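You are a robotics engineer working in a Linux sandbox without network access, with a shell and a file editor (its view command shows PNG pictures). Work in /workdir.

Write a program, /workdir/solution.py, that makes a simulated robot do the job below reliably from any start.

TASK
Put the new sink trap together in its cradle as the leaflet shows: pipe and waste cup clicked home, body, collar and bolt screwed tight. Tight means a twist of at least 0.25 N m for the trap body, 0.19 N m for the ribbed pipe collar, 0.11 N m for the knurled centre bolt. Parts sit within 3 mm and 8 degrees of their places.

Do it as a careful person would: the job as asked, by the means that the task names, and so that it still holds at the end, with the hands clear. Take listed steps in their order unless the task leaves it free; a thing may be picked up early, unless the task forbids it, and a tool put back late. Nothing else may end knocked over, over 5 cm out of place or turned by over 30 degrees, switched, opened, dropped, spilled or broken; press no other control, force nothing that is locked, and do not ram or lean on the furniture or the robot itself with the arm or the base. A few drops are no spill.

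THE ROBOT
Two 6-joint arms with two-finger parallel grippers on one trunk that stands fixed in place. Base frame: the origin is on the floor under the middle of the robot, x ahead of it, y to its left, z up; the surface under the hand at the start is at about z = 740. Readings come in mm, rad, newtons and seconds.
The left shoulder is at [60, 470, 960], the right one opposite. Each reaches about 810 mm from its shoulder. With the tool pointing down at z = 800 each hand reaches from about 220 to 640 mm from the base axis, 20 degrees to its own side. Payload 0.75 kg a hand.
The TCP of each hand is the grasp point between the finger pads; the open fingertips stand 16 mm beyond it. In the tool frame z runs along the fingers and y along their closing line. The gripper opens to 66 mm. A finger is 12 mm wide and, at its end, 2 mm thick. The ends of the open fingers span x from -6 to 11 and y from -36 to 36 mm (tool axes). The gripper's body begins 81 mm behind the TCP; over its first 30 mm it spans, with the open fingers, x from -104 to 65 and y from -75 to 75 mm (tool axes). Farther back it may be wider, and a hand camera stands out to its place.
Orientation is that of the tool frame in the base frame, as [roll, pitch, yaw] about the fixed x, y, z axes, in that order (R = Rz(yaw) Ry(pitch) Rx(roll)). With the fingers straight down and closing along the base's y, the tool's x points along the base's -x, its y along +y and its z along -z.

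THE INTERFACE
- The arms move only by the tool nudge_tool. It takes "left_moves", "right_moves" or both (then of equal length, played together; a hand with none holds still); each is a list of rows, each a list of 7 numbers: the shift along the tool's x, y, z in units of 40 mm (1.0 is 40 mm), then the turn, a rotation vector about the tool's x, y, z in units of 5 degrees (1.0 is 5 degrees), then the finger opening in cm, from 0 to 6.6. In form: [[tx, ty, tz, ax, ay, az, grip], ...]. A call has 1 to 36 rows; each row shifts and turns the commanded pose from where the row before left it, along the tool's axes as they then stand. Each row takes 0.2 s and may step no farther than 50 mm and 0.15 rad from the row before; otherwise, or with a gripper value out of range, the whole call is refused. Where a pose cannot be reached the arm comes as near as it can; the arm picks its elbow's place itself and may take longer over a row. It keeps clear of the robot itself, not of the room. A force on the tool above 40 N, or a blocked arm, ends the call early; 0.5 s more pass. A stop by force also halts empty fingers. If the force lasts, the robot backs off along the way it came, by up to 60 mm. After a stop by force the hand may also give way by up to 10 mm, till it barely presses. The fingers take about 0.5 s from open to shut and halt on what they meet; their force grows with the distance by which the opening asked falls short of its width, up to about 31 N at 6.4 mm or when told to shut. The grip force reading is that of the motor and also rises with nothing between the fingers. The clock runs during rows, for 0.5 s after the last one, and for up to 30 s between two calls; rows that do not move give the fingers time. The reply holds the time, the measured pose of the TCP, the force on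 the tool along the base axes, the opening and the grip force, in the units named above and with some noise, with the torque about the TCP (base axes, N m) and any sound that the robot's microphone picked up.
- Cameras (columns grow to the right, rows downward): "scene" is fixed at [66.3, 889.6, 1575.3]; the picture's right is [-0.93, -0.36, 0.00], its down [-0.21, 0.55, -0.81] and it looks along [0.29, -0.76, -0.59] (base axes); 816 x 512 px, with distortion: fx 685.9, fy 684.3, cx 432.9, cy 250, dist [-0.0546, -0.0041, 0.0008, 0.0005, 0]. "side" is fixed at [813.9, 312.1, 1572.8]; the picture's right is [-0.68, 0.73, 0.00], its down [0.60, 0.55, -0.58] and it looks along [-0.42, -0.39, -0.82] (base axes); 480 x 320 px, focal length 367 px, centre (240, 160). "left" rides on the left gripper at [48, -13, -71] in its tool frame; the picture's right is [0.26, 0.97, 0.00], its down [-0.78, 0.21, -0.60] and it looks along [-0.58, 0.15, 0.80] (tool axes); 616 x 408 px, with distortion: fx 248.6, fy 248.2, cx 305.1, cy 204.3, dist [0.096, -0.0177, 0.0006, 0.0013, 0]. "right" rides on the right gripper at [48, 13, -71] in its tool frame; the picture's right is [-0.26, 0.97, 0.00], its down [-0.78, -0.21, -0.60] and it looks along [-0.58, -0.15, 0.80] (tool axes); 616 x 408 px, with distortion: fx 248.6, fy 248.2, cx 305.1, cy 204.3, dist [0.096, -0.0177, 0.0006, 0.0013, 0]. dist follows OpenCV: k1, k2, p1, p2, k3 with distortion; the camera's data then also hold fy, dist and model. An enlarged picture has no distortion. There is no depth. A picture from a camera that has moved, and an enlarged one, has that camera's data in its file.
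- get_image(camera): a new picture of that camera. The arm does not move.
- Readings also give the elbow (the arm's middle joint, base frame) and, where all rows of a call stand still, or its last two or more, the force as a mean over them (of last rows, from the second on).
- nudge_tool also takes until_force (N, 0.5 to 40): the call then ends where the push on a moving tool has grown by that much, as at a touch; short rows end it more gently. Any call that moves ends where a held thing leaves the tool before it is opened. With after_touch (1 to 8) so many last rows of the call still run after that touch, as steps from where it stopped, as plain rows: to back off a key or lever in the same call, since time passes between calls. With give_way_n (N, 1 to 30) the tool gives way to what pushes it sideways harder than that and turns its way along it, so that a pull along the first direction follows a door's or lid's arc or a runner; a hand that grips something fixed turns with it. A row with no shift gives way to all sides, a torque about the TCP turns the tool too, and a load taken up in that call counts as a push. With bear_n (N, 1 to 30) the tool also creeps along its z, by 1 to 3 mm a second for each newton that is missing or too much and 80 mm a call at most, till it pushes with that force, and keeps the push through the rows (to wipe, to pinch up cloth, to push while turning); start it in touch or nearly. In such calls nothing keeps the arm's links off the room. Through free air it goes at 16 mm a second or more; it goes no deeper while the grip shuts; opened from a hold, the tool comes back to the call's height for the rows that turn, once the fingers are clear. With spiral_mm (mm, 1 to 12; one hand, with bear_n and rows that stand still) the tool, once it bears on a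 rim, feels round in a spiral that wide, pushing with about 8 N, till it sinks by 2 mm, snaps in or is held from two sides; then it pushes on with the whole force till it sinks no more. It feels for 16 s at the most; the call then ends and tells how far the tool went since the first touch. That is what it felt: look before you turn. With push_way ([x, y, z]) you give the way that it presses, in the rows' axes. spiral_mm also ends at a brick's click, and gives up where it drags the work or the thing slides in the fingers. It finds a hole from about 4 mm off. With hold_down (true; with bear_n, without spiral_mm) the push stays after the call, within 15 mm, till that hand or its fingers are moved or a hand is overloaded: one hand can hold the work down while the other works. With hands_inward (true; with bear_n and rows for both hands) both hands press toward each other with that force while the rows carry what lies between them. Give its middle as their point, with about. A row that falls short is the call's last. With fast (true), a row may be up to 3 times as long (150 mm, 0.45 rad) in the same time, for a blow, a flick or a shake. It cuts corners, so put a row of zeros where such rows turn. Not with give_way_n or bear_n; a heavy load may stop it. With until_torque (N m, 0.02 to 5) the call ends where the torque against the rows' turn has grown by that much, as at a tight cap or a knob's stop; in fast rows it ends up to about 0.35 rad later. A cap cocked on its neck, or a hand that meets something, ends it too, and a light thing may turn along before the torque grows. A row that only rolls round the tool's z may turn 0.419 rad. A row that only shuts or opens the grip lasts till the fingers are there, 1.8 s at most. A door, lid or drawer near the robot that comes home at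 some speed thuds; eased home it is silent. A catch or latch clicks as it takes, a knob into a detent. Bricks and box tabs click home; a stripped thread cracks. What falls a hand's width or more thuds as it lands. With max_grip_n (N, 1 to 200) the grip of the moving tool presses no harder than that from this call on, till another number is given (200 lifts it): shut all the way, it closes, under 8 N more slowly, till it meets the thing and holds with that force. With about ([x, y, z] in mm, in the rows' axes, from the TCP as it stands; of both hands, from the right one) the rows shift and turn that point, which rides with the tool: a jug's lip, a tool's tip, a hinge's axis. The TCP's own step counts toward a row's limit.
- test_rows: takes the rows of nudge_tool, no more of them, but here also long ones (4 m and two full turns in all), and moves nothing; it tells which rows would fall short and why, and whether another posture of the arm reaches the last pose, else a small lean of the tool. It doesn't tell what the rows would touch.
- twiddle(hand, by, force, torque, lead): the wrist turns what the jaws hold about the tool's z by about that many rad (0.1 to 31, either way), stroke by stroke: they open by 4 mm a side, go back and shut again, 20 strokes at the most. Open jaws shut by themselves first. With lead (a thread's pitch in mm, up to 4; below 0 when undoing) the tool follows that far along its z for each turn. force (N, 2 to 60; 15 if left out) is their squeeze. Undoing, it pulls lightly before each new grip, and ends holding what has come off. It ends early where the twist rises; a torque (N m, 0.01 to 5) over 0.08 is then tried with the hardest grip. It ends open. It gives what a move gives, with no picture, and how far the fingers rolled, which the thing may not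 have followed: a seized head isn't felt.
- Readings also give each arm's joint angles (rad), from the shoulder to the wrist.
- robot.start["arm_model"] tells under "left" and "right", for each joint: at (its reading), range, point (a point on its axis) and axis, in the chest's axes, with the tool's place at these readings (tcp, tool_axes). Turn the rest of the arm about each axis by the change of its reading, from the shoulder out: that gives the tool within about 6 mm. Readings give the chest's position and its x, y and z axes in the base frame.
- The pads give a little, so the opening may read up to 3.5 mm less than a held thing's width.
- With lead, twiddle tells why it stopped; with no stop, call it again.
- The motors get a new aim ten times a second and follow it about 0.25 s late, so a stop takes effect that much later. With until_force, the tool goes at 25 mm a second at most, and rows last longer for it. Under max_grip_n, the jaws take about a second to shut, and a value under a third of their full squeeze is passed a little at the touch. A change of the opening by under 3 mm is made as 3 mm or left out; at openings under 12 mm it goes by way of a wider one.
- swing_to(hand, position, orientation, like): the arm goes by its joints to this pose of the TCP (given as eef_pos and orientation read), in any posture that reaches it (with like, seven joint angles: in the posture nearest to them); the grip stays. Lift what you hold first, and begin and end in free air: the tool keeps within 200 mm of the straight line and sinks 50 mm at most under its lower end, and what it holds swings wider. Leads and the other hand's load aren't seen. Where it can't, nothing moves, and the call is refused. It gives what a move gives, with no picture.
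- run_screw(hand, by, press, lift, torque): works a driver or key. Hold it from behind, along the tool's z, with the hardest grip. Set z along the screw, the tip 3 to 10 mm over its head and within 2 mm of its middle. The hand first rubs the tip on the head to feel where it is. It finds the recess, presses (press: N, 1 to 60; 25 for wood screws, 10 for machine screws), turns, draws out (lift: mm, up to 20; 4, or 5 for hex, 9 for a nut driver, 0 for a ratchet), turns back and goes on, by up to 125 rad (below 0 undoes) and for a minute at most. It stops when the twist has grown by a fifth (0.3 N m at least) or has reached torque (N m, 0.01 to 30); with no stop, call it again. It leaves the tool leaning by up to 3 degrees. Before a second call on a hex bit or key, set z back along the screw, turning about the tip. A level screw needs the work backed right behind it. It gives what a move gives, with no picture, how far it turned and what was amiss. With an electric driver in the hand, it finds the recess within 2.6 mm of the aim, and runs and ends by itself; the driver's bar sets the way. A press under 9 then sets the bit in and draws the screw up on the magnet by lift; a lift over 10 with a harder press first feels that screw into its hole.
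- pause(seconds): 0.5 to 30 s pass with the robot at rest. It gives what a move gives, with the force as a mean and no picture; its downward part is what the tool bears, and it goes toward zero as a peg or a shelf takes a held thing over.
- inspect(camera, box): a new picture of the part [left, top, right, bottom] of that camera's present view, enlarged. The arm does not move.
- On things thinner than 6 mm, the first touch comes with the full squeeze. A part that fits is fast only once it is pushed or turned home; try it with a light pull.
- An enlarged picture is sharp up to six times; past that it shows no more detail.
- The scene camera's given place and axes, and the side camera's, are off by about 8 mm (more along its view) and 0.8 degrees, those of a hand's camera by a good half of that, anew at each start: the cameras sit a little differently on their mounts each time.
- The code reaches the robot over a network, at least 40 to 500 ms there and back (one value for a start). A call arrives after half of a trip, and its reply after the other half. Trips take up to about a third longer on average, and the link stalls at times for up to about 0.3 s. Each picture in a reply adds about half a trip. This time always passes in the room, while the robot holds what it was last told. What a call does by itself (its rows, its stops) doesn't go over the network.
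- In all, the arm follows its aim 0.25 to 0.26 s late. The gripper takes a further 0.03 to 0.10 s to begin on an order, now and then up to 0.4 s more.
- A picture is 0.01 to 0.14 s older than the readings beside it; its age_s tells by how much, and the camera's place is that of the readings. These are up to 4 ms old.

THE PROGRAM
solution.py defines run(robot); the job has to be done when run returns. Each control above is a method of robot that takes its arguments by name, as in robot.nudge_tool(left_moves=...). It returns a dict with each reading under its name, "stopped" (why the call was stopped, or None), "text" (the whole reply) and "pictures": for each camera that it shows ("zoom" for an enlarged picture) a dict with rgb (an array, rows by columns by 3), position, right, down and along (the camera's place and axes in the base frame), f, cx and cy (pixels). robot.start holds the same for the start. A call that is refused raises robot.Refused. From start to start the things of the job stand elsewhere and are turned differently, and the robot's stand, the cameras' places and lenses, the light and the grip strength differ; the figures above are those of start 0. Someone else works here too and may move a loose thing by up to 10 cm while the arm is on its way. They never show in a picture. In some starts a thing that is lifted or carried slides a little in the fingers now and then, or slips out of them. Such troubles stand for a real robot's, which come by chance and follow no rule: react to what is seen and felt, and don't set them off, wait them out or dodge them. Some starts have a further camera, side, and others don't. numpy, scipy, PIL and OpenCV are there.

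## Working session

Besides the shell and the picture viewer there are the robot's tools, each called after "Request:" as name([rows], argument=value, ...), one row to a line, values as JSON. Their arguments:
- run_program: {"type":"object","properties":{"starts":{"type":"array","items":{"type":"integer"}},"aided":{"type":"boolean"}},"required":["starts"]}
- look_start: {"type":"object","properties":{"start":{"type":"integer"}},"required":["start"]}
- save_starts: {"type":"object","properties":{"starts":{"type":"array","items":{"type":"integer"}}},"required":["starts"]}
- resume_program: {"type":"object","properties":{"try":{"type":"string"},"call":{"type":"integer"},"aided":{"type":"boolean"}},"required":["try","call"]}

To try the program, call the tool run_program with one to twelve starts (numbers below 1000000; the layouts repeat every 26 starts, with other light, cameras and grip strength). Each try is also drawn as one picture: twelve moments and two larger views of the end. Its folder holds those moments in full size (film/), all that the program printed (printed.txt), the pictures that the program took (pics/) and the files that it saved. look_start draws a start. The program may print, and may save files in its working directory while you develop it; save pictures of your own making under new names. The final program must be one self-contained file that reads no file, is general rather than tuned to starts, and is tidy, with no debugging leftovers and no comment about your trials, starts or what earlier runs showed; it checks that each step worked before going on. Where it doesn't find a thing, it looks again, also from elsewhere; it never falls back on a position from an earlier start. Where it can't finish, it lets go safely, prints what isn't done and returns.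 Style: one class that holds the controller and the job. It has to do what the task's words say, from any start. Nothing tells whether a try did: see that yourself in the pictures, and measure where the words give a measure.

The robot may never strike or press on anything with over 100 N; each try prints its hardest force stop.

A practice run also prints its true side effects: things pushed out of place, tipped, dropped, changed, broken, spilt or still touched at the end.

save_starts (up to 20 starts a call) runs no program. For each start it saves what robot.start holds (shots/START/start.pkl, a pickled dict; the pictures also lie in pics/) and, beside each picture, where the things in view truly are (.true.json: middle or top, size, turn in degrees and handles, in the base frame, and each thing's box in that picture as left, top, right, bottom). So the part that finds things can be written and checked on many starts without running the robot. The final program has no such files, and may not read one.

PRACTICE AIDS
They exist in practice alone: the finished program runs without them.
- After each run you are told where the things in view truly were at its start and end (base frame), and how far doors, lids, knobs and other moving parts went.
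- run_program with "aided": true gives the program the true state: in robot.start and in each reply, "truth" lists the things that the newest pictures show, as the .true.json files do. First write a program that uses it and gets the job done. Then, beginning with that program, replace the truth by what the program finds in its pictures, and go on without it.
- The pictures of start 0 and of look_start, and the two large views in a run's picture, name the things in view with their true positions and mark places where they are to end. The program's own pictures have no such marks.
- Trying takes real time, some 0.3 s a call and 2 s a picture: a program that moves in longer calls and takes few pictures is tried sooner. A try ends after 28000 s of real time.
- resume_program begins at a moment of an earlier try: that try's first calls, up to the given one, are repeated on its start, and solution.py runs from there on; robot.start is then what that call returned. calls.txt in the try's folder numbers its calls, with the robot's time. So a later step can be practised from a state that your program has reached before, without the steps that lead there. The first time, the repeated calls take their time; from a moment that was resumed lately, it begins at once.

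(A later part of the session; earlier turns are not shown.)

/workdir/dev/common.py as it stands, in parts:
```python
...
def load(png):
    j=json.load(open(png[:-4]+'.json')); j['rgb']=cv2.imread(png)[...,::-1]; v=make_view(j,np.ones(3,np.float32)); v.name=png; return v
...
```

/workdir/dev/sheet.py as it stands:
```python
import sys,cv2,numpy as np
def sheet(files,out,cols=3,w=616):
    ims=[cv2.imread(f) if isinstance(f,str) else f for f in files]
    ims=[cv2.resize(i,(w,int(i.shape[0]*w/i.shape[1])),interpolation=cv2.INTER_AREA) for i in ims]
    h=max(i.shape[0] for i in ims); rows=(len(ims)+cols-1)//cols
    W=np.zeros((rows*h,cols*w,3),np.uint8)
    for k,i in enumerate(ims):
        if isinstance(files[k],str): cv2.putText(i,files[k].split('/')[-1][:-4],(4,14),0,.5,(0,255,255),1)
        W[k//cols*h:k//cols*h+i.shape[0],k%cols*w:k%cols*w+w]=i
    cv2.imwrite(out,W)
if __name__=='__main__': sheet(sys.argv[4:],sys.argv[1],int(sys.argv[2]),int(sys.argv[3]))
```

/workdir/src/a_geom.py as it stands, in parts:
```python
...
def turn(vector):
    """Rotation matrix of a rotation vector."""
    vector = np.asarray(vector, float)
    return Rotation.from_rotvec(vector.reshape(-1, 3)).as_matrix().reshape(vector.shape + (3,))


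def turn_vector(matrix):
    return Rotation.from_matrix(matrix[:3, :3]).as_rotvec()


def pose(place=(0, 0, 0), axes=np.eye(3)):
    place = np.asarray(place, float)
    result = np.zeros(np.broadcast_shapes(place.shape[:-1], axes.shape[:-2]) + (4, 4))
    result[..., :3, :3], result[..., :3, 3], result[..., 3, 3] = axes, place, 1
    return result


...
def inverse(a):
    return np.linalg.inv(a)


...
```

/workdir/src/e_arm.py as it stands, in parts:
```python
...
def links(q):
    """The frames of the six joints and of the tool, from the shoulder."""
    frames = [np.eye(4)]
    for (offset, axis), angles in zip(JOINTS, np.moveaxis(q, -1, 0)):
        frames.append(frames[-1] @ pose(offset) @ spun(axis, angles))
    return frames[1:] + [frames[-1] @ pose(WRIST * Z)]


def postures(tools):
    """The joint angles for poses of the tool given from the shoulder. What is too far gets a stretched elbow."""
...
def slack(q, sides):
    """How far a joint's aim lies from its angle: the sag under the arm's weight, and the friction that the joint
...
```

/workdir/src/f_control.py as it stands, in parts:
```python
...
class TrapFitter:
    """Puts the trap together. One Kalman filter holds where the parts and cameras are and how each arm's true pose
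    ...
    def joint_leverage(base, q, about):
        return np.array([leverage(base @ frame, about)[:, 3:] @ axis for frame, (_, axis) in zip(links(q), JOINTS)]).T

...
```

```bash
cd /workdir/dev; cat > t_servo5.py <<'EOF'
from common import *
D=pickle.load(open('/workdir/runs/064_start0/servo.pkl','rb'))
np.set_printoptions(precision=1,suppress=True,linewidth=200,formatter={'float':lambda x:'%5.1f'%x})
q0=D[0][2]; c=0
for i,(j,k,q,T) in enumerate(D):
    if i%44==0: print(); c=0; q0=q; T0=T
    c+=k; d=inverse(T0)@T
    print(j,'%5.1f'%(c*(1.5 if j>2 else .3)),(q-q0)*1000,d[:3,3],turn_vector(d)*1000)
EOF
python t_servo5.py
```

```text
5   1.5 [  0.0   0.0   0.0   0.0   0.0   0.0] [  0.0   0.0   0.0] [ -0.0   0.0  -0.0]
5   3.0 [ -0.0  -0.0  -0.4   0.4   3.9  -0.1] [  0.6   0.0  -0.1] [ -2.2   4.0   0.0]
5   4.5 [  0.0  -0.2  -0.4   0.0   3.9   0.0] [  0.5   0.0  -0.2] [ -0.2   4.0   0.0]
5   6.0 [  0.0  -0.3  -0.5   0.0   4.0   0.0] [  0.5   0.0  -0.3] [ -0.2   4.0   0.0]
5   7.5 [  0.0  -0.5  -0.5   0.0   4.0   8.9] [  0.4   0.0  -0.4] [ -0.4   4.0   8.8]
5   9.0 [  0.0  -0.6  -0.6   0.0   4.1   8.9] [  0.4   0.0  -0.4] [ -0.4   4.0   8.8]
5  10.5 [  0.1  -0.6  -0.8   0.1   4.0   9.0] [  0.3   0.1  -0.5] [ -0.4   4.0   8.8]
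5  12.0 [  0.1  -0.8  -0.8   0.1   4.1   9.0] [  0.2   0.1  -0.6] [ -0.4   4.0   8.8]
5  13.5 [  0.1  -0.9  -0.7   0.1   4.0   9.0] [  0.2   0.1  -0.6] [ -0.4   4.0   8.8]
5  15.0 [  0.0  -0.9  -0.8  -0.0   3.9  16.2] [  0.1   0.0  -0.6] [  0.8   3.9  16.7]
5  16.5 [  0.2  -1.0  -1.1  -0.4   3.8  17.8] [  0.0   0.1  -0.7] [  0.8   3.9  16.7]
5  18.0 [  0.2  -1.0  -1.1  -0.4   3.8  17.8] [  0.0   0.1  -0.7] [  0.8   3.9  16.7]
5  19.5 [  0.2  -1.1  -1.1  -0.4   3.9  17.8] [ -0.0   0.1  -0.8] [  0.8   3.9  16.7]
5  21.0 [  0.2  -1.1  -1.1  -0.4   3.9  17.8] [ -0.0   0.1  -0.8] [  0.8   3.9  16.7]
5  22.5 [  0.5  -1.2  -0.9  -1.1   4.0  21.4] [  0.0   0.2  -0.8] [ -0.8   3.9  21.2]
5  24.0 [  0.3  -1.2  -0.9  -0.0   4.0  25.0] [  0.0   0.2  -0.8] [  0.1   3.8  24.7]
5  25.5 [  0.6  -1.2  -0.9  -1.4   4.0  25.4] [  0.0   0.2  -0.8] [  0.1   3.8  24.7]
5  27.0 [  0.6  -1.2  -0.9  -1.6   4.0  25.4] [  0.0   0.2  -0.8] [  1.1   3.8  24.7]
5  28.5 [  0.6  -1.2  -0.9  -1.6   4.0  25.4] [  0.0   0.2  -0.8] [  1.1   3.8  24.7]
5  30.0 [  0.7  -1.4  -1.0  -1.6   4.0  34.1] [ -0.0   0.2  -0.9] [  0.4   3.7  32.6]
5  31.5 [  0.7  -1.4  -1.0  -1.6   4.0  34.1] [ -0.0   0.2  -0.9] [  0.4   3.7  32.6]
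5  33.0 [  0.7  -1.4  -1.0  -1.6   4.0  34.1] [ -0.0   0.2  -0.9] [  0.4   3.7  32.6]
5  34.5 [  0.7  -1.6  -0.9  -1.6   3.7  34.1] [ -0.1   0.2  -1.0] [  0.4   1.7  32.6]
5  36.0 [  0.7  -1.8  -0.9  -1.6   3.8  34.1] [ -0.1   0.2  -1.1] [  0.4   1.7  32.6]
5  37.5 [  0.7  -1.8  -0.9  -1.5   3.8  42.0] [ -0.1   0.2  -1.1] [ -0.3   1.5  40.5]
5  39.0 [  0.8  -1.8  -1.1  -1.8   3.7  42.2] [ -0.2   0.2  -1.1] [  1.7   1.6  40.5]
5  37.5 [  0.8  -1.8  -1.1  -1.8   3.7  42.2] [ -0.2   0.2  -1.1] [  1.7   1.6  40.5]
5  36.0 [  0.6  -2.1  -1.2  -1.9   3.8  42.1] [ -0.3   0.1  -1.3] [  1.7   1.6  40.5]
5  34.5 [  0.6  -2.1  -1.2  -1.9   3.8  42.1] [ -0.3   0.1  -1.3] [  1.7   1.6  40.5]
5  33.0 [  0.6  -2.1  -1.2  -1.9   3.8  42.1] [ -0.3   0.1  -1.3] [  1.7   1.6  40.5]
5  31.5 [ -0.1  -2.5  -1.1   8.7   4.1  27.8] [ -0.4   1.2  -1.5] [ -6.1   1.6  33.5]
5  30.0 [ -0.1  -2.8  -0.7   8.9   3.8  27.1] [ -0.4   1.2  -1.5] [ -6.1   1.6  33.5]
5  28.5 [ -0.1  -3.0   1.3   0.1  -1.1  28.3] [ -0.6  -0.1  -1.2] [  0.5  -1.2  29.0]
5  27.0 [ -0.0  -2.9   1.4   0.1  -1.1  28.3] [ -0.4   0.0  -1.1] [  0.5  -1.2  29.0]
5  25.5 [ -0.1  -3.1   2.0   0.1  -1.3  28.3] [ -0.3  -0.1  -1.1] [  0.5  -1.2  29.0]
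5  24.0 [ -0.0  -3.1   2.2   0.1  -1.3  28.3] [ -0.2   0.0  -1.0] [  0.5  -1.2  29.0]
5  22.5 [  0.0  -3.6   3.2   0.1  -2.3  28.3] [ -0.1   0.0  -1.1] [  0.5  -1.2  29.0]
5  21.0 [ -0.0  -2.8   2.6  -0.1   0.2  23.0] [  0.3  -0.0  -0.8] [  0.2   1.9  22.9]
5  19.5 [  0.1  -3.1   2.7  -0.1   0.3  22.8] [  0.3   0.1  -1.0] [ -0.3   1.9  22.0]
5  18.0 [  0.0  -3.2   2.8  -0.1   0.5  22.7] [  0.4  -0.0  -1.0] [ -0.3   1.9  22.0]
5  16.5 [  0.0  -3.4   3.0   0.3   0.6  21.3] [  0.4   0.1  -1.0] [ -0.3   1.9  22.0]
5  15.0 [  0.0  -3.4   3.0   0.3   0.6  21.3] [  0.4   0.1  -1.0] [ -0.3   1.9  22.0]
5  13.5 [  0.0  -3.4   3.0   0.3   0.6  21.3] [  0.4   0.1  -1.0] [ -0.3   1.9  22.0]
5  12.0 [  0.0  -3.4   3.0   0.3   0.6  21.3] [  0.4   0.1  -1.0] [ -0.3   1.9  22.0]

4   1.5 [  0.0   0.0   0.0   0.0   0.0   0.0] [  0.0   0.0   0.0] [  0.0   0.0  -0.0]
4   3.0 [ -0.0  -0.2  -0.0   0.0   0.1   0.0] [ -0.0   0.0  -0.1] [  0.0   0.0  -0.0]
4   4.5 [ -0.1  -0.2  -0.2  -0.0   0.0  -0.0] [ -0.2  -0.1  -0.1] [  0.0   0.0  -0.0]
4   6.0 [ -0.1  -0.2  -0.6  -0.0   0.4  -0.0] [ -0.2  -0.1  -0.2] [  0.0   0.0  -0.0]
4   7.5 [ -0.0   0.1  -1.6  -0.0   1.6   0.0] [ -0.3  -0.0  -0.3] [  0.0   0.0  -0.0]
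4   9.0 [ -0.0   0.1  -1.6  -0.0   1.6   0.0] [ -0.3  -0.0  -0.3] [  0.0   0.0  -0.0]
4  10.5 [  0.0   0.3 -12.1  -0.0  17.8   0.1] [ -1.3   0.1  -2.5] [ -0.0   6.0   0.1]
4  12.0 [  0.0   0.1 -12.3  -0.0  18.1   0.1] [ -1.4   0.1  -2.7] [ -0.0   7.0   0.1]
4  13.5 [ -0.0   0.3 -13.2   0.2  18.4   0.0] [ -1.6   0.1  -2.8] [ -1.0   5.0   0.0]
4  15.0 [  0.1   0.4 -13.8   0.2  18.1   0.1] [ -1.9   0.1  -2.9] [ -1.0   5.0   0.0]
4  16.5 [  0.4   0.3 -17.2   0.1  26.2   0.2] [ -1.7   0.3  -3.6] [ -0.0  11.0   0.1]
4  18.0 [  0.3   0.0 -17.1   0.0  26.4   0.2] [ -1.6   0.3  -3.8] [ -0.0  11.0   0.1]
4  19.5 [  0.2   0.4 -18.1   0.0  27.0   0.2] [ -1.8   0.3  -3.8] [ -0.0  11.0   0.1]
4  21.0 [ -0.4   0.7 -19.3  -0.1  33.5   0.0] [ -0.9  -0.1  -3.9] [ -0.0  16.0   0.1]
4  22.5 [ -0.4   0.8 -19.5  -0.1  33.0   0.0] [ -1.1  -0.1  -4.0] [ -0.0  14.0   0.1]
4  24.0 [ -0.4   1.1 -20.6  -0.1  33.6   0.0] [ -1.3  -0.1  -4.1] [ -0.0  14.0   0.1]
4  25.5 [ -0.2   1.2 -23.7  -0.1  40.3   0.1] [ -1.2   0.1  -4.7] [ -0.0  17.0   0.1]
4  27.0 [ -0.0   1.3 -24.4  -0.2  40.2  -0.4] [ -1.5   0.1  -4.8] [ -0.9  18.0  -1.6]
4  28.5 [ -0.0   1.7 -25.4  -0.2  40.8  -0.4] [ -1.6   0.1  -4.8] [ -0.9  18.0  -1.6]
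4  30.0 [ -0.1   1.8 -29.4  -0.2  45.0  -0.4] [ -2.4   0.1  -5.6] [ -0.9  18.0  -1.6]
4  31.5 [ -0.1   2.3 -30.5  -0.2  45.5  -0.4] [ -2.6   0.1  -5.7] [ -0.9  18.0  -1.6]
4  33.0 [  0.0   2.2 -30.7  -0.2  45.5  -0.3] [ -2.7   0.1  -5.7] [ -0.9  18.0  -1.6]
4  34.5 [ -0.5   2.8 -33.2   3.3  55.8  -0.6] [ -1.5   0.4  -6.0] [ -3.0  26.0   0.3]
4  36.0 [ -0.5   2.9 -34.4   3.3  55.7  -0.6] [ -1.9   0.4  -6.2] [ -3.0  24.0   0.2]
4  37.5 [ -0.5   3.0 -34.7   3.3  55.6  -0.6] [ -2.1   0.4  -6.2] [ -3.0  24.0   0.2]
4  39.0 [ -0.5   3.0 -35.1   3.1  55.4  -0.5] [ -2.3   0.4  -6.4] [ -2.0  24.0   0.2]
4  37.5 [ -0.6   3.1 -35.3   3.1  55.3  -0.6] [ -2.4   0.3  -6.3] [ -2.0  24.0   0.2]
4  36.0 [ -0.6   3.7 -36.3   3.0  55.8  -0.6] [ -2.5   0.3  -6.3] [ -2.0  24.0   0.2]
4  34.5 [ -0.6   3.7 -36.5   3.1  55.3  -0.6] [ -2.7   0.3  -6.3] [ -2.0  22.0   0.2]
4  33.0 [ -0.6   3.7 -36.5   3.1  55.3  -0.6] [ -2.7   0.3  -6.3] [ -2.0  22.0   0.2]
4  31.5 [ -0.6   3.8 -36.9   3.0  55.1  -0.6] [ -2.8   0.3  -6.3] [ -2.0  22.0   0.2]
4  30.0 [ -0.7   4.3 -37.7   3.0  55.8  -0.6] [ -2.9   0.2  -6.3] [ -2.0  22.0   0.2]
4  28.5 [ -0.6   4.8 -37.9  -0.4  48.7  -0.4] [ -4.3  -0.2  -6.0] [ -0.9  16.0  -1.6]
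4  27.0 [ -0.4   4.4 -36.6  -0.7  47.1  -0.3] [ -4.2  -0.1  -5.9] [  1.1  16.0  -1.6]
4  25.5 [ -0.4   4.7 -36.5  -0.7  47.0  -0.3] [ -4.1  -0.2  -5.8] [  1.1  16.0  -1.6]
4  24.0 [ -0.4   4.9 -36.4  -0.7  46.9  -0.3] [ -4.0  -0.2  -5.7] [  1.1  16.0  -1.6]
4  22.5 [ -0.4   4.6 -35.9  -0.7  47.2  -0.3] [ -3.8  -0.2  -5.7] [  1.1  16.0  -1.6]
4  21.0 [ -0.4   4.8 -35.9  -0.7  47.2  -0.3] [ -3.7  -0.2  -5.6] [  1.1  16.0  -1.6]
4  19.5 [  0.1   4.6 -28.9   1.8  31.7  -0.2] [ -4.1   0.4  -4.1] [ -2.0   9.0   0.1]
4  18.0 [  0.1   4.9 -28.8   1.8  31.6  -0.2] [ -4.0   0.4  -4.0] [ -2.0   9.0   0.1]
4  16.5 [  0.1   4.9 -28.4   1.8  31.7  -0.2] [ -3.8   0.4  -3.9] [ -2.0   9.0   0.1]
4  15.0 [ -0.3   4.5 -22.0  -0.7  25.0  -0.6] [ -2.7  -0.2  -2.6] [  0.6   7.0  -2.6]
4  13.5 [ -0.4   4.2 -20.7  -0.8  23.5  -0.7] [ -2.5  -0.3  -2.5] [  0.6   7.0  -2.6]
4  12.0 [ -0.1   4.5 -20.6  -2.3  23.8  -0.3] [ -2.4  -0.3  -2.4] [  1.6   9.0  -2.6]

1   0.3 [  0.0   0.0   0.0   0.0   0.0   0.0] [ -0.0  -0.0   0.0] [  0.0  -0.0   0.0]
1   0.6 [  0.5   0.0  -0.0   0.0  -0.0   1.1] [ -0.0   0.3   0.0] [  0.5  -0.0   0.9]
1   0.9 [  1.0   0.4   0.2  -0.6  -0.1   1.3] [  0.2   0.5   0.3] [  0.5  -0.0   0.9]
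1   1.2 [  1.6   0.3   0.4  -1.2  -0.0   3.0] [  0.2   0.7   0.2] [  0.5  -0.0   0.9]
1   1.5 [  2.1   0.3   0.3  -1.1  -0.0   3.1] [  0.2   1.0   0.2] [  0.5  -0.0   0.9]
1   1.8 [  2.4  -0.1   1.5  -1.0  -0.6   3.2] [  0.5   1.2   0.3] [  0.5  -0.0   0.9]
1   2.1 [  3.0  -0.2   1.7  -1.6  -0.5   4.9] [  0.5   1.4   0.3] [  0.5  -0.0   0.9]
1   2.4 [  5.4  -0.1   1.1  -3.1  -0.7   7.9] [  0.2   2.6   0.2] [  0.5  -0.0   0.9]
1   2.7 [  5.4  -0.1   1.1  -3.1  -0.7   7.9] [  0.2   2.6   0.2] [  0.5  -0.0   0.9]
1   3.0 [  5.6   0.1   1.1  -3.1  -0.8   8.0] [  0.3   2.7   0.3] [  0.5  -0.0   0.9]
1   3.3 [  5.7  -0.1   1.3  -3.0  -0.7   8.0] [  0.3   2.8   0.3] [  0.5  -0.0   0.9]
1   3.6 [  5.9  -0.0   1.5  -3.0  -0.6   8.0] [  0.4   2.8   0.4] [  0.5  -0.0   0.9]
1   3.9 [  6.0   0.1   1.3  -3.0  -0.7   8.0] [  0.4   2.9   0.4] [  0.5  -0.0   0.9]
1   4.2 [  6.6  -0.0   1.4  -4.6  -0.6   8.5] [  0.4   3.0   0.4] [  0.5  -0.0   0.9]
1   4.5 [  8.5   0.3   1.3  -5.1  -0.8  11.9] [  0.4   4.0   0.5] [ -0.5  -0.0   0.9]
1   4.8 [  8.9   0.2   1.4  -5.4  -0.7  13.5] [  0.4   4.2   0.5] [ -0.5  -0.0   0.9]
1   5.1 [  9.5   0.2   1.4  -6.8  -0.7  14.2] [  0.4   4.3   0.5] [  0.9  -0.0   1.8]
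1   5.4 [  9.5   0.3   1.5  -6.8  -0.8  14.2] [  0.5   4.3   0.6] [  0.9  -0.0   1.8]
1   5.7 [  9.6   0.2   1.6  -6.7  -0.7  14.2] [  0.5   4.4   0.5] [  0.9  -0.0   1.8]
1   6.0 [ 11.3   0.6   1.2  -7.2  -1.0  16.9] [  0.4   5.2   0.6] [ -0.1  -0.0   1.8]
1   6.3 [ 11.4   0.6   0.9  -7.2  -1.1  16.9] [  0.3   5.3   0.6] [ -0.1  -0.0   1.8]
1   6.6 [ 11.8   0.6   0.9  -7.8  -1.1  17.1] [  0.2   5.5   0.6] [ -0.1  -0.0   1.8]
1   6.9 [ 13.4  -0.1   1.7  -8.1  -0.1  18.7] [  0.6   6.3   0.4] [ -1.5   2.0   0.9]
1   7.2 [ 13.6  -0.4   2.8  -8.0  -0.7  18.8] [  0.8   6.4   0.5] [ -1.5   2.0   0.9]
1   7.5 [ 14.1  -0.5   2.9  -8.3  -0.6  20.3] [  0.9   6.6   0.5] [ -1.5   2.0   0.9]
1   7.8 [ 14.5   0.4   2.8  -8.1  -1.1  20.4] [  0.9   6.9   0.9] [ -1.5   2.0   0.9]
1   7.5 [ 15.3   0.3   2.9  -9.7  -1.0  21.0] [  1.0   7.1   0.9] [ -1.5   2.0   0.9]
1   7.2 [ 15.3   0.3   2.9  -9.7  -1.0  21.0] [  1.0   7.1   0.9] [ -1.5   2.0   0.9]
1   6.9 [ 15.5   0.4   2.7  -9.9  -1.1  21.8] [  0.9   7.2   0.9] [ -1.5   2.0   0.9]
1   6.6 [ 15.5   0.3   2.7  -9.9  -1.1  21.8] [  0.9   7.2   0.8] [ -1.5   2.0   0.9]
1   6.3 [ 15.5   0.3   2.7  -9.9  -1.1  21.8] [  0.9   7.2   0.8] [ -1.5   2.0   0.9]
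1   6.0 [ 15.5   0.3   2.7  -9.9  -1.1  21.8] [  0.9   7.2   0.8] [ -1.5   2.0   0.9]
1   5.7 [ 15.4   0.1   2.9 -10.1  -1.1  21.1] [  0.9   7.1   0.8] [  0.5   1.0   0.9]
1   5.4 [ 15.3   0.2   2.8 -10.1  -1.2  21.1] [  0.9   7.0   0.8] [  0.5   1.0   0.9]
1   5.1 [ 14.8   0.2   2.6  -9.9  -1.2  20.9] [  0.8   6.8   0.8] [  0.5   1.0   0.9]
1   4.8 [ 12.3  -0.2   2.8  -8.0  -1.2  16.8] [  0.8   5.7   0.6] [  0.0  -0.0   0.0]
1   4.5 [ 12.1  -0.2   2.8  -8.1  -1.2  16.7] [  0.8   5.6   0.6] [  0.0  -0.0   0.0]
1   4.2 [ 12.0  -0.1   2.7  -8.1  -1.3  16.7] [  0.8   5.5   0.6] [  0.0  -0.0   0.0]
1   3.9 [ 12.0   0.1   2.0  -8.1  -0.5  16.7] [  0.7   5.5   0.6] [  0.0  -0.0   0.0]
1   3.6 [  9.3   0.5   1.5  -7.0  -0.8  12.3] [  0.5   4.2   0.6] [  2.0  -0.0   0.0]
1   3.3 [  9.3  -0.1   2.6  -7.0  -1.8  12.3] [  0.5   4.2   0.6] [  2.0  -0.0   0.0]
1   3.0 [  9.2  -0.3   2.7  -7.0  -1.7  12.3] [  0.6   4.1   0.6] [  2.0  -0.0   0.0]
1   2.7 [  9.0  -0.1   2.6  -6.7  -1.8  12.1] [  0.6   4.1   0.6] [  0.0  -0.0   0.0]
1   2.4 [  9.0  -0.3   2.7  -7.1  -1.7  12.2] [  0.6   4.0   0.6] [  2.0  -0.0   0.0]
```

```bash
cd /workdir/dev; cat > t_servo6.py <<'EOF'
from common import *
from scipy.optimize import differential_evolution
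np.set_printoptions(precision=1,suppress=True,linewidth=200,formatter={'float':lambda x:'%6.1f'%x})
D=pickle.load(open('/workdir/runs/063_start0/servo.pkl','rb'))
A1=np.array([d['aims'][-1] for d in D]); Q1=np.array([d['q1'] for d in D])
D=pickle.load(open('/workdir/runs/064_start0/servo.pkl','rb'))
Q2=np.array([d[2] for d in D]); T=links(Q2[0]+slack(Q2[0],0))[6]; A2=[]
for j,k,q,_ in D:
    v=np.zeros(6); v[j]=k*(0.0015 if j>2 else .3); T=T@pose(v[:3],turn(v[3:])); A2.append(postures(T))
A2=np.array(A2)
q0=Q1.mean(0); T=links(q0)[6]
FR=[[1,1.5,2,2.7,3.4],[19,20,21],[3,4,5,6.5,8],[1,1.5,2.5,3.5],[1,1.5,2.5,3.5],[1,1.5,2.5,3.5]]
def sim(aims,Q,full=False):
    tot=[];fs=[]
    for j in range(6):
        f=np.array(FR[j])[:,None,None]/1000
        off=np.mean(aims[:,j]-Q[:,j])+np.arange(-6,7)[:,None]/1000
        pred=np.clip(Q[:-1,j],aims[1:,j]-off-f,aims[1:,j]-off+f)
        e=np.sqrt(((pred-Q[1:,j])**2).mean(-1))*1000; tot.append(e.min()); fs.append(FR[j][e.min(1).argmin()])
    return (np.array(tot),fs) if full else np.array(tot)
print('plain',sim(A1,Q1,1),sim(A2,Q2,1))
def ik(p,A,sub=1):
    lam,w,tp,tr=np.exp(p[:4]); J=TrapFitter.joint_leverage(np.eye(4),q0,T[:3,3]-p[4]*T[:3,2]); J[:3]/=1000
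    W=np.r_[1,1,1,w,w,w]; Jw=J*W[:,None]; K=Jw.T@np.linalg.inv(Jw@Jw.T+lam**2*np.eye(6))*W
    out=[A[0]]; q=A[0].copy()
    for i in range(1,len(A)):
        for s in range(1,sub+1):
            a=A[i-1]+(A[i]-A[i-1])*s/sub
            for it in range(40):
                e=J@(a-q)
                if e[:3]@e[:3]<tp*tp and e[3:]@e[3:]<tr*tr: break
                q=q+K@e
        out.append(q)
    return np.array(out)
for sub in (1,2):
    r=differential_evolution(lambda p:(sim(ik(p,A1,sub),Q1)**2).sum()+(sim(ik(p,A2,sub),Q2)**2).sum(),list(np.log([(0.003,.3),(.02,1.5),(.0005,.003),(.004,.02)]))+[(0,220)],maxiter=25,popsize=12,seed=0,polish=False)
    print(sub,np.exp(r.x[:4])*1000,r.x[4],sim(ik(r.x,A1,sub),Q1,1),sim(ik(r.x,A2,sub),Q2,1))
EOF
time python t_servo6.py
```

```text
plain (array([   0.5,    0.9,    1.5,    2.3,    2.7,    2.8]), [2.7, 20, 4, 2.5, 3.5, 3.5]) (array([   0.4,    0.2,    1.0,    1.3,    2.1,    1.6]), [2.7, 19, 8, 3.5, 3.5, 3.5])
1 [  14.3   99.2    1.1    4.7] 151.84001965591438 (array([   0.5,    0.9,    1.5,    2.3,    2.7,    2.8]), [2.7, 20, 4, 2.5, 3.5, 3.5]) (array([   0.4,    0.2,    0.9,    1.3,    1.5,    1.7]), [2, 19, 6.5, 3.5, 3.5, 2.5])
2 [  17.8  366.7    0.6    5.3] 59.655569973909635 (array([   0.5,    0.9,    1.5,    2.3,    2.5,    2.8]), [2.7, 20, 4, 2.5, 3.5, 3.5]) (array([   0.4,    0.2,    1.0,    1.3,    1.7,    1.7]), [2.7, 19, 6.5, 3.5, 3.5, 2.5])
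real	0m17.722s
user	0m17.787s
sys	0m0.084s
```

```bash
cd /workdir; grep -n "" runs/061_start105/log.txt | sed -n '/===== body/,+48p' | cut -c1-260 | head -70; grep -h "lower gate" runs/061_start1*/log.txt runs/05[0-9]*/log.txt | cut -c1-250 | head -60
```

```text
81:  55   104 ===== body
82:  55   104 plan body (False,) {} left 3.1 t25
83:  57   113   see body left 0.54 n370 st0.5 at [ -4.8 250.8   0.2] tilt [0.3 0.2] yaw 124.6 #56
84:  59   116   see body left 0.49 n371 st1.3 at [ -4.7 251.    0.1] tilt [0.2 0.1] yaw 124.7 #57
85:  61   118   settle True 1.5/-1.0 [-0.1 -0.4 -1. ] 0.4deg
86:  62   120   shut left body gap 39.7 gf 33 F [-4.5, 0.3, 4.1] Tz 0.00 tcp [ -3.8 250.8  79.8]
87:  64   122   see body left 0.54 n338 st0.2 at [ -3.6 251.3  29.7] tilt [-0.5  0.1] yaw 123.9 #58
88:  68   134   MISS trap left 0.00 n0 st0.0 at [-0.1 -0.3 -0. ] tilt [-0.1  0.1] yaw 0.3 #59
89:  68   134   see body left 0.49 n339 st0.8 at [-0.9  0.8 75.9] tilt [ 0.5 -0.1] yaw -81.3 #60
90:  69   134   see trap right 0.72 n373 st0.8 at [ 0.1 -0.4 -0. ] tilt [0.  0.1] yaw 0.3 #61
91:  69   134   see body right 0.74 n379 st1.2 at [-0.7  0.8 76.2] tilt [ 0.4 -0.2] yaw -81.3 #62
92:  71   137   see trap right 0.73 n310 st0.4 at [ 0.1 -0.3 -0. ] tilt [0.1 0.1] yaw 0.3 #63
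93:  71   137   see body right 0.74 n374 st0.4 at [ 0.7 -0.5 66.6] tilt [-0. -0.] yaw -81.4 #64
94:  84   150   lower gate 3.0: 0.7/13.6 1.3/6.9 0.2/6.4 1.0/6.1 2.3/2.2 0.7/4.9 0.3/5.1 1.6/5.8 0.9/2.8 0.8/6.8 0.7/4.6 0.8/4.0 0.7/4.4 -> 0.6/4.7 F [-0.2, 0.2, -3.3] gap 39.7
95:  85   150   MISS trap right 0.18 n173 st1.6 at [ 0.1 -0.4 -0. ] tilt [0.1 0.2] yaw 0.3 #65
96:  85   150   see trap right 0.58 n177 st12.8 at [ 0.2 -0.3  0. ] tilt [-0.2  0.3] yaw 0.3 #66
97:  85   150   see body right 0.71 n376 st0.5 at [ -6.3 -10.8  57.7] tilt [0.1 0.1] yaw -81.7 #67
98:  87   153   MISS trap left 0.09 n31 st0.1 at [ 0.1 -0.3  0. ] tilt [-0.2  0.3] yaw 0.3 #68
99:  87   153   see body left 0.49 n340 st0.1 at [ -6.5 -10.9  77.7] tilt [0.3 0.6] yaw -81.9 #69
100:  88   153   MISS trap right 0.06 n375 st1.2 at [ 0.1 -0.3  0. ] tilt [-0.2  0.3] yaw 0.3 #70
101:  88   153   MISS trap right 0.22 n381 st10.2 at [ 0.1 -0.3  0. ] tilt [-0.2  0.3] yaw 0.3 #71
102:  88   153   see body right 0.74 n380 st3.8 at [ -6.5 -10.9  78.2] tilt [0.2 0.6] yaw -81.9 #72
103:  90   157   MISS trap right 0.20 n376 st1.0 at [ 0.1 -0.3  0. ] tilt [-0.2  0.3] yaw 0.3 #73
104:  90   157   MISS trap right 0.20 n376 st0.8 at [ 0.1 -0.3  0. ] tilt [-0.2  0.3] yaw 0.3 #74
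105:  90   157   see body right 0.74 n376 st0.8 at [-0.6 -3.5 73.1] tilt [-0.6  0.5] yaw -81.9 #75
106:  93   160   lower gate 3.0: 3.6/20.1 2.6/20.3 2.5/20.7 -> 2.0/20.8 F [3.2, -6.8, 5.1] gap 39.7
107:  94   160   MISS trap right 0.20 n377 st1.5 at [ 0.1 -0.3  0. ] tilt [-0.2  0.3] yaw 0.3 #76
108:  94   160   MISS trap right 0.19 n377 st1.2 at [ 0.1 -0.3  0. ] tilt [-0.2  0.3] yaw 0.3 #77
109:  94   160   see body right 0.74 n377 st0.8 at [-0.1 -1.8 73.4] tilt [-1.2  0.9] yaw -82.1 #78
110:  96   163   MISS trap left 0.00 n0 st0.0 at [ 0.1 -0.3  0. ] tilt [-0.2  0.3] yaw 0.3 #79
111:  96   163   see body left 0.47 n336 st0.2 at [ 0.4  2.4 88.5] tilt [-0.3  0.7] yaw -81.7 #80
112:  97   163   MISS trap right 0.06 n379 st0.6 at [ 0.1 -0.3  0. ] tilt [-0.2  0.3] yaw 0.3 #81
113:  97   163   MISS trap right 0.06 n380 st0.5 at [ 0.1 -0.3  0. ] tilt [-0.2  0.3] yaw 0.3 #82
114:  97   163   see body right 0.75 n389 st1.5 at [ 0.4  2.4 88.8] tilt [-0.5  0.7] yaw -81.6 #83
115:  99   167   MISS trap right 0.20 n376 st0.5 at [ 0.1 -0.3  0. ] tilt [-0.2  0.3] yaw 0.3 #84
116:  99   167   MISS trap right 0.20 n376 st0.5 at [ 0.1 -0.3  0. ] tilt [-0.2  0.3] yaw 0.3 #85
117:  99   167   see body right 0.74 n374 st4.4 at [ 0.3 -1.9 73.1] tilt [-0.8  0. ] yaw -82.6 #86
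118: 102   170   lower gate 3.0: 1.9/20.1 2.3/20.3 1.9/20.3 -> 1.5/20.2 F [5.0, -6.2, 4.5] gap 39.7
119: 103   170   MISS trap right 0.21 n378 st2.7 at [ 0.1 -0.3  0. ] tilt [-0.2  0.3] yaw 0.3 #87
120: 103   170   MISS trap right 0.21 n378 st2.6 at [ 0.1 -0.3  0. ] tilt [-0.2  0.3] yaw 0.3 #88
121: 103   170   see body right 0.75 n377 st2.0 at [ 0.  -0.8 73.3] tilt [-0.7  0.9] yaw -82.6 #89
122: 105   174   MISS trap left 0.00 n0 st0.0 at [ 0.1 -0.3  0. ] tilt [-0.2  0.3] yaw 0.3 #90
123: 105   174   see body left 0.49 n334 st1.3 at [-2.2  0.2 85.1] tilt [1.6 1.1] yaw -82.3 #91
124: 106   174   MISS trap right 0.14 n381 st4.2 at [ 0.1 -0.3  0. ] tilt [-0.2  0.3] yaw 0.3 #92
125: 106   174   MISS trap right 0.14 n381 st3.6 at [ 0.1 -0.3  0. ] tilt [-0.2  0.3] yaw 0.3 #93
126: 106   174   see body right 0.72 n390 st4.2 at [-1.7  0.1 85.2] tilt [1.2 1.1] yaw -82.3 #94
127: 108   177   MISS trap right 0.21 n377 st0.5 at [ 0.1 -0.3 -0. ] tilt [-0.1  0.4] yaw 0.3 #95
128: 108   177   MISS trap right 0.21 n377 st0.4 at [ 0.1 -0.3 -0. ] tilt [-0.1  0.4] yaw 0.3 #96
129: 108   177   see body right 0.71 n377 st13.4 at [ 2.4 -1.  72.7] tilt [-0.9 -0.1] yaw -82.4 #97
137: 114   184 ===== body
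138: 117   188   MISS trap left 0.00 n0 st0.0 at [ 0.1 -0.3  0. ] tilt [-0.2  0.4] yaw 0.3 #102
139: 117   188   see body left 0.51 n330 st0.4 at [ 0.8  2.5 78.6] tilt [-1.1  0.3] yaw -81.9 #103
140: 118   188   MISS trap right 0.22 n365 st5.2 at [ 0.1 -0.3  0. ] tilt [-0.2  0.4] yaw 0.3 #104
141: 118   188   MISS trap right 0.22 n365 st4.7 at [ 0.1 -0.3  0. ] tilt [-0.2  0.4] yaw 0.3 #105
142: 118   188   see body right 0.67 n370 st0.7 at [ 1.   2.5 78.5] tilt [-1.1  0.2] yaw -81.8 #106
143: 120   191   MISS trap right 0.22 n379 st4.5 at [ 0.1 -0.3 -0. ] tilt [-0.2  0.4] yaw 0.3 #107
144: 120   191   MISS trap right 0.22 n379 st4.7 at [ 0.1 -0.3 -0. ] tilt [-0.2  0.4] yaw 0.3 #108
145: 120   191   see body right 0.68 n369 st4.9 at [ 3.6 -1.3 73.3] tilt [-0.8  0.9] yaw -81.8 #109
146: 123   195   lower gate 3.0: 3.9/20.4 3.9/20.4 2.9/20.6 -> 2.7/20.6 F [5.2, -4.0, 3.9] gap 39.7
147: 124   195   MISS trap right 0.19 n379 st1.3 at [ 0.1 -0.3 -0. ] tilt [-0.2  0.4] yaw 0.3 #110
148: 124   195   MISS trap right 0.19 n379 st2.8 at [ 0.1 -0.3 -0. ] tilt [-0.2  0.4] yaw 0.3 #111
149: 124   195   see body right 0.69 n370 st0.5 at [ 2.3 -1.1 73.6] tilt [-1.1  1.2] yaw -82.0 #112
150: 126   198   MISS trap left 0.00 n0 st0.0 at [ 0.1 -0.3 -0. ] tilt [-0.2  0.4] yaw 0.3 #113
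151: 126   198   see body left 0.48 n330 st0.2 at [-1.2 -1.9 86.9] tilt [-0.8  1. ] yaw -82.2 #114
152: 127   198   MISS trap right 0.11 n367 st2.2 at [ 0.1 -0.3 -0. ] tilt [-0.2  0.4] yaw 0.3 #115
153: 127   198   MISS trap right 0.08 n360 st9.8 at [ 0.1 -0.3 -0. ] tilt [-0.2  0.4] yaw 0.3 #116
154: 127   198   see body right 0.72 n375 st2.6 at [-1.  -2.  87.1] tilt [-0.9  1.1] yaw -82.1 #117
155: 129   201   MISS trap right 0.20 n379 st0.5 at [ 0.1 -0.3 -0. ] tilt [-0.2  0.4] yaw 0.3 #118
156: 129   201   MISS trap right 0.20 n379 st0.5 at [ 0.1 -0.3 -0. ] tilt [-0.2  0.4] yaw 0.3 #119
157: 129   201   see body right 0.68 n367 st6.0 at [ 4.2  0.7 73. ] tilt [-0.9  0.1] yaw -82.0 #120
  61   122   lower gate 0.0: 0.6/9.2 0.7/6.2 1.3/4.1 0.9/1.3 1.0/1.1 0.8/1.1 1.5/-1.7 1.2/-1.9 2.3/2.6 -> 0.5/0.1 F [1.7, -0.8, 1.9] gap 2.5
  89   160   lower gate 3.0: 0.8/12.2 0.6/8.8 1.1/5.4 1.4/3.1 1.2/1.5 0.7/1.5 1.6/1.8 -> 1.2/0.3 F [3.0, -2.0, -0.8] gap 39.7
  92   162   lower gate 99.0: 0.6/0.7 0.6/0.9 -> 0.7/-0.0 F [1.8, -1.8, 3.6] gap 39.7
 252   415   lower gate 6.0: 1.6/15.8 1.5/12.4 0.9/9.7 1.2/5.7 1.3/5.2 0.7/8.1 2.0/8.9 0.7/7.5 1.0/7.7 0.8/7.5 0.6/7.3 1.1/3.7 0.8/4.0 0.4/3.5 0.6/3.7 -> 0.7/-0.3 F [6.0, -6.1, -0.2] gap 30.7
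 256   418   lower gate 99.0: 0.3/6.6 0.9/6.8 0.3/3.1 -> 1.5/-2.0 F [-1.1, 0.9, 0.3] gap 30.7
 306   504   lower gate 0.0: 2.7/14.6 2.2/12.2 1.2/5.5 1.8/4.2 2.1/3.0 1.9/2.9 0.6/3.0 -> 0.9/2.6 F [6.5, -5.8, 2.7] gap 1.9
 327   525   lower gate 45.8: 1.4/54.0 1.7/46.8 0.9/50.1 1.0/46.8 0.2/45.5 0.1/45.6 0.7/46.1 0.3/44.7 0.4/44.4 0.6/42.2 0.8/37.0 1.5/36.6 -> 3.6/36.8 F [3.5, -3.7, 7.6] gap 32.9
  50   100   lower gate 0.0: 1.8/5.5 1.6/2.9 0.6/2.4 0.6/-0.7 1.2/-0.5 1.0/0.5 -> 0.3/-0.5 F [4.2, -3.8, -0.7] gap 3.6
  84   150   lower gate 3.0: 0.7/13.6 1.3/6.9 0.2/6.4 1.0/6.1 2.3/2.2 0.7/4.9 0.3/5.1 1.6/5.8 0.9/2.8 0.8/6.8 0.7/4.6 0.8/4.0 0.7/4.4 -> 0.6/4.7 F [-0.2, 0.2, -3.3] gap 39.7
  93   160   lower gate 3.0: 3.6/20.1 2.6/20.3 2.5/20.7 -> 2.0/20.8 F [3.2, -6.8, 5.1] gap 39.7
 102   170   lower gate 3.0: 1.9/20.1 2.3/20.3 1.9/20.3 -> 1.5/20.2 F [5.0, -6.2, 4.5] gap 39.7
 111   181   lower gate 3.0: 2.7/19.7 2.2/20.2 1.8/20.2 -> 1.7/20.2 F [5.1, -4.3, 4.6] gap 39.7
 123   195   lower gate 3.0: 3.9/20.4 3.9/20.4 2.9/20.6 -> 2.7/20.6 F [5.2, -4.0, 3.9] gap 39.7
 132   205   lower gate 3.0: 4.3/20.0 4.5/20.1 4.8/20.0 -> 4.6/20.2 F [4.4, -2.2, 8.0] gap 39.7
 141   215   lower gate 3.0: 4.1/19.9 5.3/20.0 5.1/20.3 -> 4.8/20.1 F [5.0, -4.5, 5.5] gap 39.7
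 150   226   lower gate 3.0: 1.8/19.8 2.3/19.9 2.8/19.9 -> 3.9/19.6 F [-1.0, 1.7, 15.6] gap 39.7
 162   240   lower gate 3.0: 2.0/19.7 2.7/19.6 3.5/19.4 -> 3.9/19.4 F [1.1, -0.8, 15.2] gap 39.7
 171   251   lower gate 3.0: 5.0/20.2 6.3/19.8 6.2/19.9 -> 6.3/20.0 F [3.2, -2.1, 12.4] gap 39.7
 180   261   lower gate 3.0: 3.9/20.1 4.5/20.1 5.0/20.0 -> 5.4/20.0 F [1.5, -1.5, 14.7] gap 39.7
 189   272   lower gate 3.0: 4.1/19.8 5.2/19.6 5.4/19.6 -> 5.7/19.6 F [2.1, -3.6, 14.0] gap 39.7
 201   286   lower gate 3.0: 1.9/20.1 3.3/20.0 3.3/19.9 -> 3.5/19.7 F [3.4, -1.0, 13.3] gap 39.7
 210   296   lower gate 3.0: 2.2/20.0 3.3/19.8 4.2/19.6 -> 4.3/19.6 F [3.2, -3.2, 13.6] gap 39.7
 219   306   lower gate 3.0: 2.7/20.0 3.5/19.8 4.0/19.6 -> 4.5/19.5 F [-0.9, -1.3, 14.8] gap 39.7
 228   317   lower gate 3.0: 4.0/19.7 4.4/19.7 4.5/19.7 -> 5.0/19.7 F [-1.5, 3.3, 11.0] gap 39.7
  51   107   lower gate 0.0: 0.9/5.0 0.6/2.7 1.4/-1.7 1.0/1.2 0.6/1.1 1.0/-0.1 0.9/-1.6 1.5/-1.3 1.5/4.1 -> 0.5/0.3 F [2.5, -3.2, 0.0] gap 3.2
  77   151   lower gate 3.0: 1.1/7.1 0.1/6.3 1.4/6.7 0.3/4.1 0.5/3.0 0.8/3.2 -> 0.9/0.1 F [5.2, -6.3, -2.8] gap 40.0
  78   151   lower gate 99.0:  -> 0.3/0.1 F [5.2, -6.3, -2.8] gap 40.0
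 222   410   lower gate 6.0: 1.6/17.6 1.5/12.2 0.8/8.7 0.5/9.4 1.0/8.7 0.5/4.9 1.0/2.9 1.2/3.5 0.6/3.0 0.3/1.1 -> 1.0/-0.5 F [4.5, -5.9, 0.2] gap 30.6
 225   412   lower gate 99.0: 0.9/6.6 0.7/0.8 -> 0.6/0.5 F [-2.3, 3.2, -0.5] gap 30.6
 270   474   lower gate 0.0: 0.6/12.2 0.3/10.1 0.1/6.9 0.4/2.8 0.7/2.0 0.6/-0.0 0.2/0.8 0.1/0.8 0.2/0.8 0.0/0.8 0.4/0.7 -> 0.4/0.5 F [-1.8, 1.6, 1.3] gap 1.8
  65   145   lower gate 0.0: 1.0/5.4 1.3/1.7 1.6/1.1 -> 0.3/-0.3 F [-0.8, -0.5, 1.4] gap 3.2
 102   234   lower gate 3.0: 1.7/10.1 0.9/7.0 1.2/4.9 0.2/4.2 0.3/3.0 0.6/1.7 1.4/1.4 -> 0.3/-0.5 F [0.2, 0.1, 2.1] gap 39.4
 103   234   lower gate 99.0:  -> 0.5/-0.2 F [0.2, 0.1, 2.1] gap 39.4
 247   494   lower gate 6.0: 1.2/12.8 0.7/9.2 0.9/8.5 0.7/7.0 0.4/6.9 0.1/5.7 1.0/4.6 0.9/3.1 1.0/0.6 0.4/0.8 1.3/0.9 -> 0.9/-1.1 F [2.5, 2.3, 0.0] gap 31.0
 250   497   lower gate 99.0: 1.4/5.9 0.4/4.1 -> 1.1/0.4 F [-0.9, 0.2, -0.1] gap 31.0
 296   572   lower gate 0.0: 1.8/10.2 0.4/7.9 0.8/4.6 0.7/2.8 0.8/1.9 0.6/1.6 0.8/1.5 1.1/0.2 0.6/-1.1 0.7/-1.0 1.6/0.3 -> 0.7/-0.1 F [-3.9, -2.3, -0.4] gap 2.2
 325   616   lower gate 6.0: 2.0/14.3 0.6/11.9 0.4/9.9 0.4/8.9 0.4/7.4 0.7/7.0 0.4/6.9 0.6/4.6 0.9/1.3 -> 0.6/-1.0 F [-1.2, 0.0, 0.7] gap 50.8
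 332   624   lower gate 99.0: 0.6/21.8 0.8/18.2 0.9/15.3 0.2/11.0 0.1/8.1 0.2/3.6 -> 0.4/0.6 F [1.2, -0.2, 1.7] gap 50.8
 478   885   lower gate 6.0: 1.9/12.6 1.4/9.7 0.7/9.2 0.3/7.1 0.8/6.0 1.0/4.3 0.6/3.7 1.1/2.9 -> 0.2/-0.5 F [1.6, 1.8, 1.5] gap 56.5
 482   889   lower gate 99.0: 0.6/5.3 0.3/2.5 0.3/0.6 -> 0.0/0.1 F [-0.6, -0.2, 0.8] gap 56.5
 522   952   lower gate 0.0: 0.1/3.7 0.4/2.3 0.5/1.8 -> 0.1/0.4 F [1.0, 0.4, 1.7] gap 4.1
 550   996   lower gate 6.0: 0.9/14.8 0.6/12.4 0.7/8.1 0.4/7.7 0.7/4.7 1.6/3.6 1.8/3.4 1.3/3.0 1.3/3.0 -> 1.6/3.2 F [3.3, -0.4, 11.3] gap 58.0
 559  1005   lower gate 99.0: 1.3/3.6 1.4/1.7 0.4/2.1 0.6/2.0 2.7/1.2 3.1/0.7 1.7/0.9 1.3/0.8 -> 1.5/0.7 F [0.0, 1.8, 14.7] gap 58.0
 588  1070   lower gate 6.0: 1.0/15.0 0.6/13.6 0.3/11.1 0.5/6.5 0.2/5.5 0.6/3.1 0.3/2.6 -> 0.5/-0.1 F [0.5, 0.9, 0.5] gap 16.4
 589  1070   lower gate 99.0:  -> 0.6/-0.1 F [0.5, 0.9, 0.5] gap 16.4
 897  1587   lower gate 6.0: 0.9/14.2 0.8/12.2 0.7/9.5 0.1/7.9 0.3/7.7 0.3/7.3 0.4/7.0 0.5/2.4 0.2/1.4 0.5/1.0 0.4/0.7 -> 0.8/-0.5 F [5.8, 3.3, 0.5] gap 51.8
 900  1590   lower gate 99.0: 0.7/2.9 0.6/2.8 -> 1.2/-2.4 F [0.2, 0.6, 1.4] gap 51.8
  49    84   lower gate 0.0: 1.6/2.5 1.8/4.8 1.4/2.7 1.8/1.9 0.6/1.2 0.6/1.5 -> 1.1/2.7 F [-4.3, 2.8, 0.0]
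  72   113   lower gate 16.4: 1.3/23.6 1.6/21.7 1.7/17.4 1.0/15.7 1.6/14.4 0.9/15.3 1.2/16.3 1.1/15.0 2.3/10.8 0.8/10.5 0.9/6.9 2.0/1.6 0.7/0.9 0.8/0.9 -> 0.9/-0.2 F [3.8, 1.8, 0.8]
  97   154   lower gate 3.0: 1.0/11.4 1.3/7.9 0.3/3.6 0.7/1.0 0.8/1.3 0.6/1.0 -> 1.0/0.3 F [-5.7, 6.8, 0.0]
  98   154   lower gate 99.0:  -> 0.3/0.0 F [-5.7, 6.8, 0.0]
 227   362   lower gate 6.0: 0.7/12.2 0.1/10.8 0.6/8.2 0.3/3.4 0.5/3.4 0.2/2.4 -> 0.3/-1.0 F [0.8, -1.0, 1.8]
 229   364   lower gate 99.0: 0.8/5.7 -> 1.2/0.5 F [2.3, -1.6, 0.3]
  49    83   lower gate 0.0: 1.6/7.5 0.7/1.4 0.5/0.2 0.4/2.1 0.6/0.9 0.2/0.6 -> 0.5/-0.3 F [0.5, -1.5, 0.0]
  74   116   lower gate 3.0: 0.7/10.5 0.5/7.0 0.3/5.5 0.3/4.8 0.7/3.6 0.5/2.0 -> 0.2/-0.2 F [4.0, -3.1, 8.3]
  75   116   lower gate 99.0:  -> 0.8/0.0 F [4.0, -3.1, 8.3]
 222   339   lower gate 6.0: 3.2/13.0 3.9/8.3 1.7/10.3 0.9/6.9 0.9/6.6 1.2/8.6 1.3/5.3 1.7/5.6 0.3/7.9 0.6/5.7 0.5/5.2 0.2/4.1 0.1/3.9 0.1/2.5 -> 1.5/-0.2 F [0.8, 0.1, 0.5]
 224   340   lower gate 99.0: 0.9/7.1 -> 0.6/0.5 F [3.0, -1.1, 0.1]
 270   399   lower gate 6.0: 1.2/13.8 0.4/13.5 0.2/8.6 1.2/8.4 1.2/8.8 0.7/8.7 0.8/4.2 0.6/2.7 -> 0.4/0.1 F [-3.6, 2.8, -0.4]
  49   102   lower gate 0.0: 0.5/6.9 0.6/3.2 0.9/0.6 0.5/0.4 0.9/0.6 -> 0.2/0.6 F [-3.1, 3.0, 0.4]
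```

```bash
cd /workdir; python dev/sheet.py /tmp/s.jpg 3 600 runs/061_start121/dbg_059.jpg runs/061_start121/dbg_060.jpg runs/061_start121/dbg_063.jpg runs/061_start121/dbg_066.jpg runs/061_start121/dbg_068.jpg runs/061_start121/dbg_091.jpg
```

```text
(no output)
```

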